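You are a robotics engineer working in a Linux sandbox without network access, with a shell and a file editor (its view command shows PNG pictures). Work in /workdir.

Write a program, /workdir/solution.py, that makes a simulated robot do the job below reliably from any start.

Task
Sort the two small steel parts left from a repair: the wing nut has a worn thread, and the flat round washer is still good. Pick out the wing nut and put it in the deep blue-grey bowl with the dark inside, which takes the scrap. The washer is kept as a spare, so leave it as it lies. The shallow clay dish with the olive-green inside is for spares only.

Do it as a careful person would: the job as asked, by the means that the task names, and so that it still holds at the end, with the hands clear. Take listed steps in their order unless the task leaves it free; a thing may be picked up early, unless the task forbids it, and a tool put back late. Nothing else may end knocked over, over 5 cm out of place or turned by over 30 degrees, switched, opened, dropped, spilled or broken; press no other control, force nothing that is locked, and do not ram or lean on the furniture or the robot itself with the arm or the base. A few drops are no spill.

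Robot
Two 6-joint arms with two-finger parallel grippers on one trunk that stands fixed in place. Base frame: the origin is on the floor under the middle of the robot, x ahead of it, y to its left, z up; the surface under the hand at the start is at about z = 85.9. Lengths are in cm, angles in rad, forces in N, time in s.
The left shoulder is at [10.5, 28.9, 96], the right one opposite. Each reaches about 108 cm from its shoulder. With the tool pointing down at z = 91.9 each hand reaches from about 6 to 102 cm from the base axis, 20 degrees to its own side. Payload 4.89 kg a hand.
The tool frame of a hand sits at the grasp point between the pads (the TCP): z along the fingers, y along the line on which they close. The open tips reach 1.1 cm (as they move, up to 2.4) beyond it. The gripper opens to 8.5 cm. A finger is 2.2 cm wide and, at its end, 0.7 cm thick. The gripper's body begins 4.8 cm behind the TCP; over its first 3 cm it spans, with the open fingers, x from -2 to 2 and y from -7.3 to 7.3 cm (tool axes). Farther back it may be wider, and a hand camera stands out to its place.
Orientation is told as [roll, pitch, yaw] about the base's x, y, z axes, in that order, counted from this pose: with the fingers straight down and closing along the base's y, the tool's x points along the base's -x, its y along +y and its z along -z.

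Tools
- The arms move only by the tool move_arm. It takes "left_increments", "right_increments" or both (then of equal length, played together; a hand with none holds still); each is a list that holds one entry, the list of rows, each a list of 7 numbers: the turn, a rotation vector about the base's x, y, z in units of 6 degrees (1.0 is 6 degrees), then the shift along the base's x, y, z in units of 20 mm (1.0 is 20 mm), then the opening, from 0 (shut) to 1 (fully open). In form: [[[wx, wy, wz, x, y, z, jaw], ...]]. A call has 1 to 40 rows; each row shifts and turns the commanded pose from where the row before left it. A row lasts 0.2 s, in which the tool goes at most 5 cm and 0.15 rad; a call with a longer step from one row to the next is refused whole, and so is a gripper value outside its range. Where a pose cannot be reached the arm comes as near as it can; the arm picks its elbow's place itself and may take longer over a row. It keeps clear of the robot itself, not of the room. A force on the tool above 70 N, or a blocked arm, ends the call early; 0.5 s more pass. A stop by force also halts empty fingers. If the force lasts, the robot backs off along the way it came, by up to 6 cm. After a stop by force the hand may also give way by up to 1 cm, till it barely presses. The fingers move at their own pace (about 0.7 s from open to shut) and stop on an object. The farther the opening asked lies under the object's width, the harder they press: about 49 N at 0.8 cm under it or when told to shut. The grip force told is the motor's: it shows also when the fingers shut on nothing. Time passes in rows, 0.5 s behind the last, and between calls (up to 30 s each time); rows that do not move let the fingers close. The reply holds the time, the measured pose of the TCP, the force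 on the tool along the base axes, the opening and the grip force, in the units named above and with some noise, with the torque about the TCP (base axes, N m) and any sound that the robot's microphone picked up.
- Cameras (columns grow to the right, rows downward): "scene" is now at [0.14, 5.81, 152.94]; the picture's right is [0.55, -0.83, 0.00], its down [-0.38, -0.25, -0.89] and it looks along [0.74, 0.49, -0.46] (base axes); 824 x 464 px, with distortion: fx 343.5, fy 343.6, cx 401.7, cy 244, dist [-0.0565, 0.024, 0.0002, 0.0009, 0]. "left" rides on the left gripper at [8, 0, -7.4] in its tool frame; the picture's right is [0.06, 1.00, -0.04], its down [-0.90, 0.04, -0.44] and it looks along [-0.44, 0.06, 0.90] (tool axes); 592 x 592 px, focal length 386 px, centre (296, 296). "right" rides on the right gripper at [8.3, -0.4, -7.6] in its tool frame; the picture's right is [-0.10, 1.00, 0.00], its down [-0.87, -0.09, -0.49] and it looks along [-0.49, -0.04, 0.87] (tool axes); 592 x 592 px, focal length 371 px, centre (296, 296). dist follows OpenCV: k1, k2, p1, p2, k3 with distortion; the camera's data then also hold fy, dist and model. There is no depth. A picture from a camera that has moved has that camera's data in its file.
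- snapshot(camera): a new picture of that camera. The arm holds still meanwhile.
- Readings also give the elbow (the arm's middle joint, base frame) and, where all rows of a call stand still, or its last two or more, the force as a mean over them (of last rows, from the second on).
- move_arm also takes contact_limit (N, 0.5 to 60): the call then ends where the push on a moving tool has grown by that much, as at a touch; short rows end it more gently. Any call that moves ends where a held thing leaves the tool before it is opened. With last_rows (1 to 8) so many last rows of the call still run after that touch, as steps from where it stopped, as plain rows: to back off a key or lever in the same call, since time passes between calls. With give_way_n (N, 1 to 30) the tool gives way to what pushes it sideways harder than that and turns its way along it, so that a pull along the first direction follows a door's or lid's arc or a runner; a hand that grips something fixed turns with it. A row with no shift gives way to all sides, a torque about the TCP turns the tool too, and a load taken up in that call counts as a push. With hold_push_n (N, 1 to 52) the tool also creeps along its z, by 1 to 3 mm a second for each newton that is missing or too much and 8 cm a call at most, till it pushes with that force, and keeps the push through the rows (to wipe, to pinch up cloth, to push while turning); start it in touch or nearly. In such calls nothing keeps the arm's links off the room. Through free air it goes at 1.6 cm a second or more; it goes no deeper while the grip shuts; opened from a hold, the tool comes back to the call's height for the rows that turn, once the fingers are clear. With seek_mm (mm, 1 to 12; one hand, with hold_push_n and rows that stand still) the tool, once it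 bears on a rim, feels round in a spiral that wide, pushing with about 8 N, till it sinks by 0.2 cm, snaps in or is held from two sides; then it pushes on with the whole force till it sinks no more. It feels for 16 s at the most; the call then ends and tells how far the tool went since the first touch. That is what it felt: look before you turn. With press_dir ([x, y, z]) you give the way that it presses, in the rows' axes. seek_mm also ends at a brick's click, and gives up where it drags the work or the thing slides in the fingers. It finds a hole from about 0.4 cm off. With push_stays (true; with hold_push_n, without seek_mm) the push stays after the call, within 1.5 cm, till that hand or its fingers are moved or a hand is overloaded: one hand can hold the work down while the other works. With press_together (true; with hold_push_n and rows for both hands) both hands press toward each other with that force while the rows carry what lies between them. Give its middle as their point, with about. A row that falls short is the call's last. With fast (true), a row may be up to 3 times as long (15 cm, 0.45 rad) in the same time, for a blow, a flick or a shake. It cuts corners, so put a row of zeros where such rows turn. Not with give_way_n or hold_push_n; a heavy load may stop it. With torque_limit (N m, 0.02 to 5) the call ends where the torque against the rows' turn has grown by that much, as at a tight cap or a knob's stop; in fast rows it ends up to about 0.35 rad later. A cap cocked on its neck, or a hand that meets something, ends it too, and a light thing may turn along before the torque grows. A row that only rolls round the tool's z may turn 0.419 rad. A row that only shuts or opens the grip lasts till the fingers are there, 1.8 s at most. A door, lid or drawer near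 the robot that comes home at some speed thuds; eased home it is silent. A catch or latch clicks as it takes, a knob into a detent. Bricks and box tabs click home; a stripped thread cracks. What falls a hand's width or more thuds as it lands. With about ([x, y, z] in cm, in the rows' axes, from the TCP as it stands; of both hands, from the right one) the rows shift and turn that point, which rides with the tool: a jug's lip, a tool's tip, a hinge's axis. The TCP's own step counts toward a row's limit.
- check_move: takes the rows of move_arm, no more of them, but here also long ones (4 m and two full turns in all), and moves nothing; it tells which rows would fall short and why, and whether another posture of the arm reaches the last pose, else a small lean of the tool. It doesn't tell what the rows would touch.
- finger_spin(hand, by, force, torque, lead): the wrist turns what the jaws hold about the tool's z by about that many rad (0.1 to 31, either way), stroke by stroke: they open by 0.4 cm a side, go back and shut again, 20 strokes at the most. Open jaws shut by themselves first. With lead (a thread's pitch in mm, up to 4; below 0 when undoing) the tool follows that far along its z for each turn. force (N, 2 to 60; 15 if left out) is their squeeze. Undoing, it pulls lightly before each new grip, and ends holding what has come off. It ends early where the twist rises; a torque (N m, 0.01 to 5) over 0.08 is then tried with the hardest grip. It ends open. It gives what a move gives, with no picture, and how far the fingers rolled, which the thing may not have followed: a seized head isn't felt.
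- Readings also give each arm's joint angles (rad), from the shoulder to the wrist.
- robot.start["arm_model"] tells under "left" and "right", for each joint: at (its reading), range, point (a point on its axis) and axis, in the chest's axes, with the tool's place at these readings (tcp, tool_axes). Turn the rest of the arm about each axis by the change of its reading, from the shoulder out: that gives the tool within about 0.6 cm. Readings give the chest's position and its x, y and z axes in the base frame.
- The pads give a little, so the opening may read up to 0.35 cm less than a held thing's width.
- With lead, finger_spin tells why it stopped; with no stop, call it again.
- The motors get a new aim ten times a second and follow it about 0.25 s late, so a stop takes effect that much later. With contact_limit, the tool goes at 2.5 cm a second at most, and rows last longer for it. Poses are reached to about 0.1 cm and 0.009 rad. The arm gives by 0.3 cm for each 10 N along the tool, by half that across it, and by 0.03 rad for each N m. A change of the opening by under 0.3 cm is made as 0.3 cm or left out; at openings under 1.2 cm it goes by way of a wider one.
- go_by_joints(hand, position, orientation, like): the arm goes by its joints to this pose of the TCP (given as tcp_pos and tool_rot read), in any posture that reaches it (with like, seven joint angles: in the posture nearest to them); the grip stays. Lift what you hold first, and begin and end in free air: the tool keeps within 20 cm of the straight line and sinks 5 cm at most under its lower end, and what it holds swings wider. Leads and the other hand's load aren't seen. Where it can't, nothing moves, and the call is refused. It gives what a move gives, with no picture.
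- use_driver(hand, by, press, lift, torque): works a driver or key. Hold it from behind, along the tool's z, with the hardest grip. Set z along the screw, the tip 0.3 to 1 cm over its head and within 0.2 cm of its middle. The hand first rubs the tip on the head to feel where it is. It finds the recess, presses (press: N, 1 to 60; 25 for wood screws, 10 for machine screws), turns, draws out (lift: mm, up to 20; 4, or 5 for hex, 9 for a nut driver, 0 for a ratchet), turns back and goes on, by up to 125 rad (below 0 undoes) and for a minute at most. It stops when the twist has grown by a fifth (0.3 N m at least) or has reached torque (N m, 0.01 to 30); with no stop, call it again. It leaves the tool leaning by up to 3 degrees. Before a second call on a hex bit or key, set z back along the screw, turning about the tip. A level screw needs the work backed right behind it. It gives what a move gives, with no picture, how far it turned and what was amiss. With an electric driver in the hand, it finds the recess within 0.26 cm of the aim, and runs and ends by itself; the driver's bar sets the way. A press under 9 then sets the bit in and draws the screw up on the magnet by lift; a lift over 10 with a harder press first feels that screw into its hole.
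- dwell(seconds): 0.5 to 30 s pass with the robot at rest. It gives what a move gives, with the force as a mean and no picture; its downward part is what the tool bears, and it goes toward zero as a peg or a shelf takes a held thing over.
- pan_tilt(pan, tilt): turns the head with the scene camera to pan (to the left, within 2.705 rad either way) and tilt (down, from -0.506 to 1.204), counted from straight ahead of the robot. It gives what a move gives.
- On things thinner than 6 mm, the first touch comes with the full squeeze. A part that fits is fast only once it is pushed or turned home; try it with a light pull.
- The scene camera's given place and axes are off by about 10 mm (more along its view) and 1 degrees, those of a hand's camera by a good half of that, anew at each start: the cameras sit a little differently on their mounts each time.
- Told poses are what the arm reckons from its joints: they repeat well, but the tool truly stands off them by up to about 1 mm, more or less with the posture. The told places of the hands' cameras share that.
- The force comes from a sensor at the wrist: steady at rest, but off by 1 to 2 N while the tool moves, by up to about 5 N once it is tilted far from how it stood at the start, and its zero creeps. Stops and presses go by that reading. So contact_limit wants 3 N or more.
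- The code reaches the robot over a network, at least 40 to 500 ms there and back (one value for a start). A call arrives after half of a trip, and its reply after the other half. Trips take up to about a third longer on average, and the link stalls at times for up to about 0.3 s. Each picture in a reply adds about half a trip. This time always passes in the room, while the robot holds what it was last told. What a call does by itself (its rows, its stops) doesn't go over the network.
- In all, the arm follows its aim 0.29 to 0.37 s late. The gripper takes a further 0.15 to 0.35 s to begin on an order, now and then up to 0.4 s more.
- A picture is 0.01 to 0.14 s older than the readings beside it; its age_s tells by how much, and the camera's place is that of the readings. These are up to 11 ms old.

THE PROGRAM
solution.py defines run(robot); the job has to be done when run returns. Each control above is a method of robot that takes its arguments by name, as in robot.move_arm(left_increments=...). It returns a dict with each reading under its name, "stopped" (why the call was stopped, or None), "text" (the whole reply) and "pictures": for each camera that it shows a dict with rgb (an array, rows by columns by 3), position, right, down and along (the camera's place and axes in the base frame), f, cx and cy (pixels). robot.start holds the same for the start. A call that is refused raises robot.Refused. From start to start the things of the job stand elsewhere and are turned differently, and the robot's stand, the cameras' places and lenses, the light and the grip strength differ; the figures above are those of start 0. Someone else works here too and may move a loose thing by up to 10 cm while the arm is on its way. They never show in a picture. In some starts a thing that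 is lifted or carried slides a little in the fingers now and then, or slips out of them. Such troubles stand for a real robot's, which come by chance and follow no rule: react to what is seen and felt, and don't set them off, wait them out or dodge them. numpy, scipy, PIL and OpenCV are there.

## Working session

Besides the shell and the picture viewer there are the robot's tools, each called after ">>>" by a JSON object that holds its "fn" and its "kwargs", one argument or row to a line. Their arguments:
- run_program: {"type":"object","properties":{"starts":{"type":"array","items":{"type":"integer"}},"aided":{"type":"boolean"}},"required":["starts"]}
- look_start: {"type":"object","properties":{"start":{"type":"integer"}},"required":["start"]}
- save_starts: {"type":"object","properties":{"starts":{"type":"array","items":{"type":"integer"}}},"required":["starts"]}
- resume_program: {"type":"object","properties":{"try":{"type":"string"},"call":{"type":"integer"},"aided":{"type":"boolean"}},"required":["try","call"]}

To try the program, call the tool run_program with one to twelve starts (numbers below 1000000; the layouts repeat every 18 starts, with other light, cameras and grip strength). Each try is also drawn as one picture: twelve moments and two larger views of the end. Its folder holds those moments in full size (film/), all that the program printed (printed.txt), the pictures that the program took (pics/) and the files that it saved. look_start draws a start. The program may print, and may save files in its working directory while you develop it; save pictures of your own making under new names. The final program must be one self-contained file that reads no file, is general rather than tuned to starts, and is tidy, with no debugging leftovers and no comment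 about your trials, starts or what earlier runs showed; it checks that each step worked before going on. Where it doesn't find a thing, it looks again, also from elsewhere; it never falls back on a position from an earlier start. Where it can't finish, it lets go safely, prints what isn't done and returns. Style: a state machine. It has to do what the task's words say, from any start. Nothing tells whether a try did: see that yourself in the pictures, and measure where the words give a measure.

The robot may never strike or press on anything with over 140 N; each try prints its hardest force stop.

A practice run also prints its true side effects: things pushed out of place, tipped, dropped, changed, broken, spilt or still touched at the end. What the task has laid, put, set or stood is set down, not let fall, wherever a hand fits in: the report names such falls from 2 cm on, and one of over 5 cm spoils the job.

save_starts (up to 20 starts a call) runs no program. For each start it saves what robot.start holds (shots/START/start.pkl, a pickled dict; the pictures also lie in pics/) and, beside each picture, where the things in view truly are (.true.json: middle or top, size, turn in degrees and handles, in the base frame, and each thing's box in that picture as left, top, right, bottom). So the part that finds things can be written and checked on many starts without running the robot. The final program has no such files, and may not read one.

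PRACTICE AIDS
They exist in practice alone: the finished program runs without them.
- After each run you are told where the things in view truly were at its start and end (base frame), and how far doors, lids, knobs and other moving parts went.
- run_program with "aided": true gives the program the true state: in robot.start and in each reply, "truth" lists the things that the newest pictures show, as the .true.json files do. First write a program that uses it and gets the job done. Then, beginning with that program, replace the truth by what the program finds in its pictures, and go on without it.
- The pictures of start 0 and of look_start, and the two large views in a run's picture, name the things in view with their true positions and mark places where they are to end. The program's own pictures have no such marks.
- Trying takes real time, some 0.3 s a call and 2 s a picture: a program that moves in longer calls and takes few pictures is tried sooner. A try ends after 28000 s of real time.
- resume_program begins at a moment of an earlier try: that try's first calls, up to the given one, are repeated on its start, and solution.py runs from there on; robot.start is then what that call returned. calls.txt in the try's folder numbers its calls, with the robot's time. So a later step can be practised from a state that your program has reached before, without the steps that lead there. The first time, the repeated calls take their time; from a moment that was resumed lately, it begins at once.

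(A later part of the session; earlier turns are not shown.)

>>> {"fn": "run_program", "kwargs": {
  "starts": [20101,20102,20103,20104,20105,20106,20107,20108,20109,20110,20111,20112]
}}

```text
start 20101: the program ran to its end; ended at 78 s after 34 calls; force stops 0; side effects: none; picture: runs/022_start20101/film.png
truly, at the start (base frame, cm): wing nut middle [86.8, 12.5, 89.9], turned 9.0 degrees; blue dish middle [75.1, 42.3, 91.0], turned -79.0 degrees; washer middle [89.7, 16.6, 89.1], turned 9.0 degrees; bag of nuts middle [60.0, 64.2, 97.7], turned -45.0 degrees
truly, at the end (base frame, cm): wing nut middle [74.9, 42.4, 89.9], turned 25.0 degrees; blue dish middle [75.1, 42.3, 91.0], turned -79.0 degrees; washer middle [89.7, 16.6, 89.1], turned 9.0 degrees; strawberry middle [59.6, -42.9, 90.2], turned -163.0 degrees; strawberry middle [58.0, -47.1, 90.2], turned 67.0 degrees; strawberry middle [62.0, -47.7, 90.3], turned 115.0 degrees; strawberry middle [64.3, -43.2, 90.3], turned -27.0 degrees; berry dish middle [62.5, -45.3, 89.6], turned -3.0 degrees
truly, parts that move: rice cooker cook button slides from 0 (shut) to 1 (open) mm: -0 at the start, -0 to -0 on the way, -0 at the end; wide drawer cabinet top drawer slides from 0 (shut) to 505 (open) mm: 0 at the start, 0 to 0 on the way, 0 at the end
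The wing nut is in the bowl.

start 20102: the program ran to its end; ended at 89 s after 40 calls; force stops 0; side effects: none; picture: runs/022_start20102/film.png
truly, at the start (base frame, cm): wing nut middle [89.6, -2.7, 95.7], turned -14.0 degrees; blue dish middle [81.4, 28.0, 97.0], turned -9.0 degrees; washer middle [94.7, 0.3, 94.8], turned -14.0 degrees; bag of nuts middle [61.5, 48.3, 103.7], turned -41.0 degrees; salt bottle middle [41.2, 68.8, 103.6], turned -109.0 degrees; olive oil bottle middle [26.1, 66.3, 108.2], turned -89.0 degrees
truly, at the end (base frame, cm): washer middle [94.7, 0.3, 94.8], turned -14.0 degrees
truly, parts that move: rice cooker cook button slides from 0 (shut) to 2 (open) mm: -0 at the start, -0 to -0 on the way, -0 at the end; wide drawer cabinet top drawer slides from 0 (shut) to 538 (open) mm: 0 at the start, 0 to 0 on the way, 0 at the end
The wing nut is in the bowl.

start 20103: the program ran to its end; ended at 73 s after 34 calls; force stops 0; side effects: none; picture: runs/022_start20103/film.png
truly, at the start (base frame, cm): wing nut middle [81.8, 12.8, 89.2], turned 2.0 degrees; blue dish middle [67.9, 33.6, 90.3], turned -109.0 degrees; washer middle [85.4, 16.6, 88.4], turned 2.0 degrees; bag of nuts middle [53.8, 61.6, 96.8], turned -42.0 degrees; small cutting board middle [82.8, 54.6, 98.1], turned -9.0 degrees; painted plate middle [85.5, 28.9, 95.0], turned -59.0 degrees; medium cutting board middle [81.9, 62.3, 100.2], turned -3.0 degrees; rice cooker cook button middle [81.3, -9.2, 91.0], slid to -0.0 (shut 0.0, open 0.1); blender speed dial middle [77.1, -32.9, 95.9], turned to 0.0 degrees (shut 0.0, open 120.0); plate stand middle [84.8, 28.5, 93.4], turned -59.0 degrees
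truly, at the end (base frame, cm): wing nut middle [68.0, 33.7, 89.2], turned 20.0 degrees; blue dish middle [67.9, 33.6, 90.3], turned -109.0 degrees; washer middle [85.4, 16.6, 88.4], turned 2.0 degrees; strawberry middle [57.8, -44.8, 89.5], turned -160.0 degrees; strawberry middle [56.2, -49.3, 89.5], turned 70.0 degrees; strawberry middle [60.4, -49.7, 89.6], turned 118.0 degrees; strawberry middle [62.6, -45.0, 89.6], turned -24.0 degrees; berry dish middle [60.8, -47.3, 88.9], turned 0.0 degrees; strawberry middle [64.7, -49.3, 89.3], turned 82.0 degrees; rice cooker cook button middle [81.3, -9.2, 91.0], slid to -0.0 (shut 0.0, open 0.1); rice cooker lid middle [89.6, -10.7, 99.4], turned -100.0 degrees; blender speed dial middle [77.1, -32.9, 95.9], turned to 0.0 degrees (shut 0.0, open 120.0)
truly, parts that move: rice cooker cook button slides from 0 (shut) to 1 (open) mm: -0 at the start, -0 to -0 on the way, -0 at the end; blender speed dial turns from 0 (shut) to 120 (open) degrees: 0 at the start, 0 to 0 on the way, 0 at the end; wide drawer cabinet top drawer slides from 0 (shut) to 503 (open) mm: 0 at the start, 0 to 0 on the way, 0 at the end
The wing nut is in the bowl.

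start 20104: the program ran to its end; ended at 101 s after 40 calls; force stops 0; side effects: none; picture: runs/022_start20104/film.png
truly, at the start (base frame, cm): wing nut middle [95.4, 1.8, 101.1], turned 1.0 degrees; blue dish middle [80.7, 30.2, 102.6], turned 131.0 degrees; washer middle [99.9, 6.3, 100.2], turned 1.0 degrees; strawberry middle [75.7, -67.3, 101.4], turned 76.0 degrees; strawberry middle [76.9, -61.7, 101.4], turned -154.0 degrees; strawberry middle [80.7, -67.2, 101.6], turned 124.0 degrees; berry dish middle [80.9, -64.2, 100.8], turned 6.0 degrees; strawberry middle [82.7, -61.2, 101.6], turned -18.0 degrees; slice of bread middle [68.0, -95.0, 101.8]; strawberry middle [85.9, -66.0, 101.2], turned 89.0 degrees; bag of nuts middle [59.1, 55.3, 110.2], turned -36.0 degrees
truly, at the end (base frame, cm): wing nut middle [80.6, 30.1, 101.2], turned 25.0 degrees; blue dish middle [80.7, 30.2, 102.6], turned 131.0 degrees; washer middle [99.9, 6.3, 100.2], turned 1.0 degrees
truly, parts that move: rice cooker cook button slides from 0 (shut) to 2 (open) mm: -0 at the start, -0 to -0 on the way, -0 at the end; wide drawer cabinet top drawer slides from 0 (shut) to 560 (open) mm: 0 at the start, 0 to 0 on the way, 0 at the end
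The wing nut is in the bowl.

start 20105: the program ran to its end; ended at 75 s after 34 calls; force stops 0; side effects: none; picture: runs/022_start20105/film.png
truly, at the start (base frame, cm): wing nut middle [88.4, -0.9, 96.8], turned 0.0 degrees; blue dish middle [76.9, 20.2, 97.9], turned -19.0 degrees; washer middle [92.4, 3.2, 95.8], turned 0.0 degrees; bag of nuts middle [57.7, 51.5, 104.9], turned -38.0 degrees
truly, at the end (base frame, cm): blue dish middle [76.9, 20.3, 97.9], turned -19.0 degrees; washer middle [92.5, 3.1, 95.8], turned 0.0 degrees
truly, parts that move: rice cooker cook button slides from 0 (shut) to 2 (open) mm: -0 at the start, -0 to -0 on the way, -0 at the end; wide drawer cabinet top drawer slides from 0 (shut) to 547 (open) mm: 0 at the start, 0 to 0 on the way, 0 at the end
The wing nut is in the bowl.

start 20106: the program ran to its end; ended at 87 s after 34 calls; force stops 0; side effects: none; picture: runs/022_start20106/film.png
truly, at the start (base frame, cm): wing nut middle [83.6, 18.7, 87.4], turned 6.0 degrees; blue dish middle [77.2, 41.1, 88.5], turned 165.0 degrees; washer middle [86.8, 22.6, 86.6], turned 6.0 degrees; bag of nuts middle [60.2, 65.9, 92.0]; slice of bread middle [56.1, -66.5, 88.1]; strawberry middle [64.9, -42.6, 87.7], turned 72.0 degrees; strawberry middle [66.1, -38.2, 87.7], turned -158.0 degrees; strawberry middle [68.9, -42.8, 87.8], turned 120.0 degrees; berry dish middle [69.2, -40.4, 87.1], turned 2.0 degrees; slice of bread middle [56.5, -77.8, 88.1]; strawberry middle [70.8, -38.1, 87.8], turned -22.0 degrees; small cutting board middle [86.0, 59.9, 95.9], turned -7.0 degrees; strawberry middle [73.1, -42.2, 87.5], turned 85.0 degrees; bread board middle [56.5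, -77.8, 86.7], turned 2.0 degrees
truly, at the end (base frame, cm): blue dish middle [77.2, 41.1, 88.5], turned 165.0 degrees; washer middle [86.8, 22.6, 86.6], turned 6.0 degrees; strawberry middle [64.9, -42.6, 87.7], turned 72.0 degrees; strawberry middle [66.1, -38.2, 87.7], turned -158.0 degrees; strawberry middle [68.9, -42.8, 87.8], turned 120.0 degrees; berry dish middle [69.2, -40.4, 87.1], turned 2.0 degrees
truly, parts that move: rice cooker cook button slides from 0 (shut) to 1 (open) mm: -0 at the start, -0 to -0 on the way, -0 at the end; wide drawer cabinet top drawer slides from 0 (shut) to 491 (open) mm: 0 at the start, 0 to 0 on the way, 0 at the end
The wing nut is in the bowl.

start 20107: the program ran to its end; ended at 94 s after 39 calls; force stops 0; side effects: none; picture: runs/022_start20107/film.png
truly, at the start (base frame, cm): wing nut middle [94.5, -6.9, 99.4], turned -8.0 degrees; blue dish middle [79.5, 22.6, 100.8], turned 166.0 degrees; washer middle [99.4, -3.2, 98.5], turned -8.0 degrees; bag of nuts middle [64.4, 48.1, 108.3], turned -41.0 degrees
truly, at the end (base frame, cm): wing nut middle [80.8, 23.1, 99.4], turned 20.0 degrees; blue dish middle [79.5, 22.6, 100.8], turned 166.0 degrees; washer middle [99.4, -3.2, 98.5], turned -8.0 degrees; bag of nuts middle [64.4, 48.1, 108.3], turned -41.0 degrees
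truly, parts that move: rice cooker cook button slides from 0 (shut) to 2 (open) mm: -0 at the start, -0 to -0 on the way, -0 at the end; wide drawer cabinet top drawer slides from 0 (shut) to 554 (open) mm: 0 at the start, 0 to 0 on the way, 0 at the end
The wing nut is in the bowl.

start 20108: the program ran to its end; ended at 76 s after 34 calls; force stops 0; side effects: none; picture: runs/022_start20108/film.png
truly, at the start (base frame, cm): wing nut middle [90.5, -3.6, 87.7], turned 8.0 degrees; blue dish middle [78.7, 19.4, 88.8], turned 34.0 degrees; washer middle [93.6, 0.5, 86.9], turned 8.0 degrees; rice cooker cook button middle [89.0, -23.8, 89.5], slid to -0.0 (shut 0.0, open 0.1)
truly, at the end (base frame, cm): blue dish middle [78.7, 19.4, 88.8], turned 34.0 degrees; washer middle [93.6, 0.5, 86.9], turned 8.0 degrees; strawberry middle [65.4, -58.2, 88.0], turned -162.0 degrees
truly, parts that move: rice cooker cook button slides from 0 (shut) to 1 (open) mm: -0 at the start, -0 to -0 on the way, -0 at the end; wide drawer cabinet top drawer slides from 0 (shut) to 492 (open) mm: 0 at the start, 0 to 0 on the way, 0 at the end
The wing nut is in the bowl.

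start 20109: the program ran to its end; ended at 78 s after 34 calls; force stops 0; side effects: none; picture: runs/022_start20109/film.png
truly, at the start (base frame, cm): wing nut middle [90.7, 2.7, 97.0], turned 8.0 degrees; blue dish middle [75.5, 29.6, 98.2], turned -73.0 degrees; washer middle [94.2, 7.4, 96.1], turned 8.0 degrees; strawberry middle [72.3, -65.3, 97.2], turned 74.0 degrees; strawberry middle [73.5, -60.3, 97.2], turned -156.0 degrees; strawberry middle [76.9, -65.4, 97.4], turned 122.0 degrees; berry dish middle [77.1, -62.7, 96.6], turned 4.0 degrees; strawberry middle [78.8, -60.0, 97.4], turned -20.0 degrees; strawberry middle [81.6, -64.5, 97.0], turned 87.0 degrees; slice of bread middle [63.8, -91.9, 97.7]; bag of nuts middle [59.7, 52.9, 105.8], turned -38.0 degrees
truly, at the end (base frame, cm): wing nut middle [75.5, 29.6, 97.0], turned 30.0 degrees; blue dish middle [75.5, 29.6, 98.2], turned -73.0 degrees; washer middle [94.2, 7.4, 96.1], turned 8.0 degrees
truly, parts that move: rice cooker cook button slides from 0 (shut) to 2 (open) mm: -0 at the start, -0 to -0 on the way, -0 at the end; wide drawer cabinet top drawer slides from 0 (shut) to 539 (open) mm: 0 at the start, 0 to 0 on the way, 0 at the end
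The wing nut is in the bowl.

start 20110: the program ran to its end; ended at 93 s after 39 calls; force stops 0; side effects: none; picture: runs/022_start20110/film.png
truly, at the start (base frame, cm): wing nut middle [89.0, -11.6, 100.1], turned 2.0 degrees; blue dish middle [73.3, 22.2, 101.4], turned -141.0 degrees; washer middle [93.3, -7.0, 99.1], turned 2.0 degrees
truly, at the end (base frame, cm): wing nut middle [73.5, 22.3, 100.1], turned 20.0 degrees; blue dish middle [73.3, 22.2, 101.4], turned -141.0 degrees; washer middle [93.3, -7.0, 99.1], turned 2.0 degrees; bag of nuts middle [58.9, 45.1, 108.4], turned -42.0 degrees; salt bottle middle [38.4, 66.7, 109.4], turned -110.0 degrees; olive oil bottle middle [22.8, 64.5, 113.5], turned -90.0 degrees; cooking spoon middle [33.4, 75.2, 117.1], turned -156.0 degrees; slotted spoon middle [27.4, 77.5, 116.4], turned 114.0 degrees
truly, parts that move: rice cooker cook button slides from 0 (shut) to 2 (open) mm: -0 at the start, -0 to -0 on the way, -0 at the end; wide drawer cabinet top drawer slides from 0 (shut) to 555 (open) mm: 0 at the start, 0 to 0 on the way, 0 at the end
The wing nut is in the bowl.

start 20111: the program ran to its end; ended at 73 s after 34 calls; force stops 0; side effects: none; picture: runs/022_start20111/film.png
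truly, at the start (base frame, cm): wing nut middle [83.6, 17.7, 86.7], turned -8.0 degrees; blue dish middle [70.0, 44.6, 87.8], turned 86.0 degrees; washer middle [87.6, 20.8, 85.9], turned -8.0 degrees; bag of nuts middle [55.4, 66.5, 91.6]; medium cutting board middle [80.4, 68.3, 97.7], turned 0.0 degrees; small cutting board middle [81.8, 60.9, 94.6], turned -6.0 degrees; salt bottle middle [34.2, 83.6, 94.3], turned -107.0 degrees; large cutting board middle [80.0, 74.8, 98.9], turned 3.0 degrees; rice cooker cook button middle [84.3, -0.7, 88.4], slid to -0.0 (shut 0.0, open 0.1)
truly, at the end (base frame, cm): blue dish middle [70.0, 44.6, 87.8], turned 86.0 degrees; washer middle [87.6, 20.8, 85.9], turned -8.0 degrees; strawberry middle [62.6, -40.9, 87.0], turned 73.0 degrees; strawberry middle [63.9, -36.5, 87.0], turned -157.0 degrees; strawberry middle [66.8, -41.0, 87.1], turned 121.0 degrees; berry dish middle [67.0, -38.7, 86.4], turned 3.0 degrees; strawberry middle [68.6, -36.3, 87.1], turned -21.0 degrees; slice of bread middle [54.5, -64.7, 87.4]; strawberry middle [70.9, -40.3, 86.8], turned 86.0 degrees; blender lid middle [90.4, -23.3, 119.1], turned -87.0 degrees
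truly, parts that move: rice cooker cook button slides from 0 (shut) to 1 (open) mm: -0 at the start, -0 to -0 on the way, -0 at the end; wide drawer cabinet top drawer slides from 0 (shut) to 486 (open) mm: 0 at the start, 0 to 0 on the way, 0 at the end
The wing nut is in the bowl.

start 20112: the program ran to its end; ended at 73 s after 34 calls; force stops 0; side effects: none; picture: runs/022_start20112/film.png
truly, at the start (base frame, cm): wing nut middle [79.1, 16.4, 88.1], turned 20.0 degrees; blue dish middle [68.5, 37.8, 89.3], turned 4.0 degrees; washer middle [81.4, 21.4, 87.3], turned 20.0 degrees; bag of nuts middle [56.4, 65.4, 93.2]; rice cooker cook button middle [82.8, -4.0, 89.9], slid to -0.0 (shut 0.0, open 0.1)
truly, at the end (base frame, cm): wing nut middle [68.5, 37.9, 88.1], turned 60.0 degrees; blue dish middle [68.5, 37.8, 89.3], turned 4.0 degrees; washer middle [81.4, 21.4, 87.3], turned 20.0 degrees; strawberry middle [60.5, -39.9, 88.4], turned -159.0 degrees; strawberry middle [59.0, -44.6, 88.4], turned 71.0 degrees; strawberry middle [63.4, -44.9, 88.5], turned 119.0 degrees; berry dish middle [63.7, -42.4, 87.8], turned 1.0 degrees; strawberry middle [65.5, -39.9, 88.5], turned -23.0 degrees; strawberry middle [67.8, -44.3, 88.2], turned 84.0 degrees; slice of bread middle [49.9, -68.6, 88.8]
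truly, parts that move: rice cooker cook button slides from 0 (shut) to 1 (open) mm: -0 at the start, -0 to -0 on the way, -0 at the end; wide drawer cabinet top drawer slides from 0 (shut) to 498 (open) mm: 0 at the start, 0 to 0 on the way, 0 at the end
The wing nut is in the bowl.
```

```bash
cd /workdir; md5sum solution.py; cat dev/t_end.py; ls -d runs/022*; ls runs/022_start20102 runs/022_start20102/pics; cat runs/022_start20102/calls.txt | cut -c1-200
```

```text
1ca570a05e729656e41fca627fd75816  solution.py
import sys,glob,cv2,numpy as np
ims=[]
for d in sorted(sum((glob.glob('/workdir/runs/'+p) for p in sys.argv[1:]),[])):
    f=sorted(glob.glob(d+'/pics/*.png'))[-2]
    im=cv2.imread(f)[70:520,71:521]
    im=cv2.resize(np.uint8(255*(im/255.)**0.65),(260,260),interpolation=cv2.INTER_AREA)
    cv2.putText(im,d.split('start')[1],(4,16),0,.55,(0,0,255),2); ims.append(im)
while len(ims)%6: ims.append(ims[0]*0)
cv2.imwrite('/tmp/m.png',np.vstack([np.hstack(ims[i:i+6]) for i in range(0,len(ims),6)]))
runs/022_start20101
runs/022_start20102
runs/022_start20103
runs/022_start20104
runs/022_start20105
runs/022_start20106
runs/022_start20107
runs/022_start20108
runs/022_start20109
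runs/022_start20110
runs/022_start20111
runs/022_start20112
runs/022_start20102:
calls.txt
film
film.png
pics
printed.txt
solution.py

runs/022_start20102/pics:
000_left.json
000_left.png
000_right.json
000_right.png
000_scene.json
000_scene.png
004_left.json
004_left.png
006_left.json
006_left.png
009_left.json
009_left.png
012_left.json
012_left.png
014_left.json
014_left.png
016_left.json
016_left.png
020_left.json
020_left.png
024_left.json
024_left.png
028_left.json
028_left.png
038_left.json
038_left.png
048_left.json
048_left.png
051_left.json
051_left.png
1 2.7 s move_arm
2 7.9 s move_arm
3 8.0 s snapshot
4 10.8 s move_arm
5 11.0 s snapshot
6 13.6 s move_arm
7 13.7 s snapshot
8 19.0 s move_arm
9 19.1 s snapshot
10 21.6 s move_arm
11 21.7 s snapshot
12 23.5 s move_arm
13 23.6 s snapshot
14 30.4 s move_arm
15 32.2 s move_arm
16 32.4 s snapshot
17 35.3 s move_arm
18 37.5 s move_arm
19 37.6 s snapshot
20 43.8 s move_arm
21 45.3 s move_arm
22 45.5 s snapshot
23 50.7 s move_arm
24 51.8 s move_arm
25 54.4 s move_arm
26 55.7 s move_arm
27 57.4 s move_arm
28 64.1 s move_arm
29 64.2 s snapshot
30 66.3 s move_arm
31 68.6 s move_arm
32 69.7 s move_arm
33 71.5 s move_arm
34 73.4 s move_arm
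35 75.0 s move_arm
36 77.1 s move_arm
37 77.2 s snapshot
38 85.0 s move_arm
39 85.1 s snapshot
40 89.2 s move_arm
```

```bash
cd /workdir/dev; python3 t_end.py '022_*'; for d in ../runs/022_*; do echo $d $(cat $d/printed.txt | tr '\n' '|'); done
```

```text
../runs/022_start20101 The wing nut is in the bowl.|
../runs/022_start20102 The wing nut is in the bowl.|
../runs/022_start20103 The wing nut is in the bowl.|
../runs/022_start20104 The wing nut is in the bowl.|
../runs/022_start20105 The wing nut is in the bowl.|
../runs/022_start20106 The wing nut is in the bowl.|
../runs/022_start20107 The wing nut is in the bowl.|
../runs/022_start20108 The wing nut is in the bowl.|
../runs/022_start20109 The wing nut is in the bowl.|
../runs/022_start20110 The wing nut is in the bowl.|
../runs/022_start20111 The wing nut is in the bowl.|
../runs/022_start20112 The wing nut is in the bowl.|
```

View /tmp/m.png

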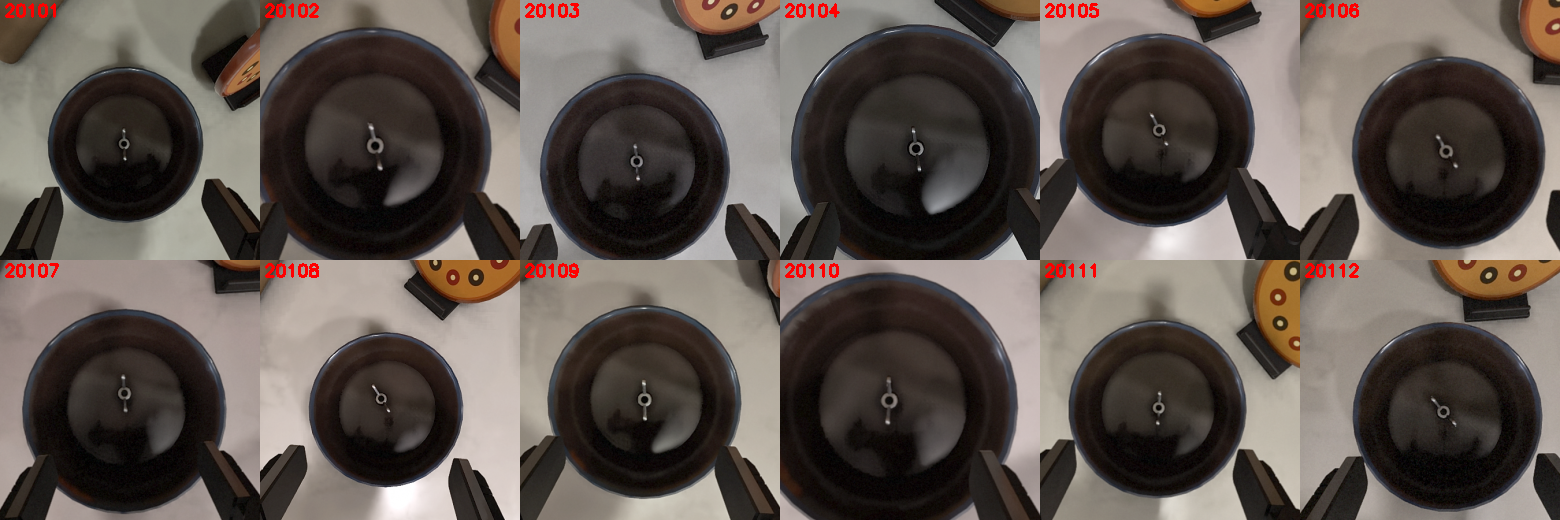

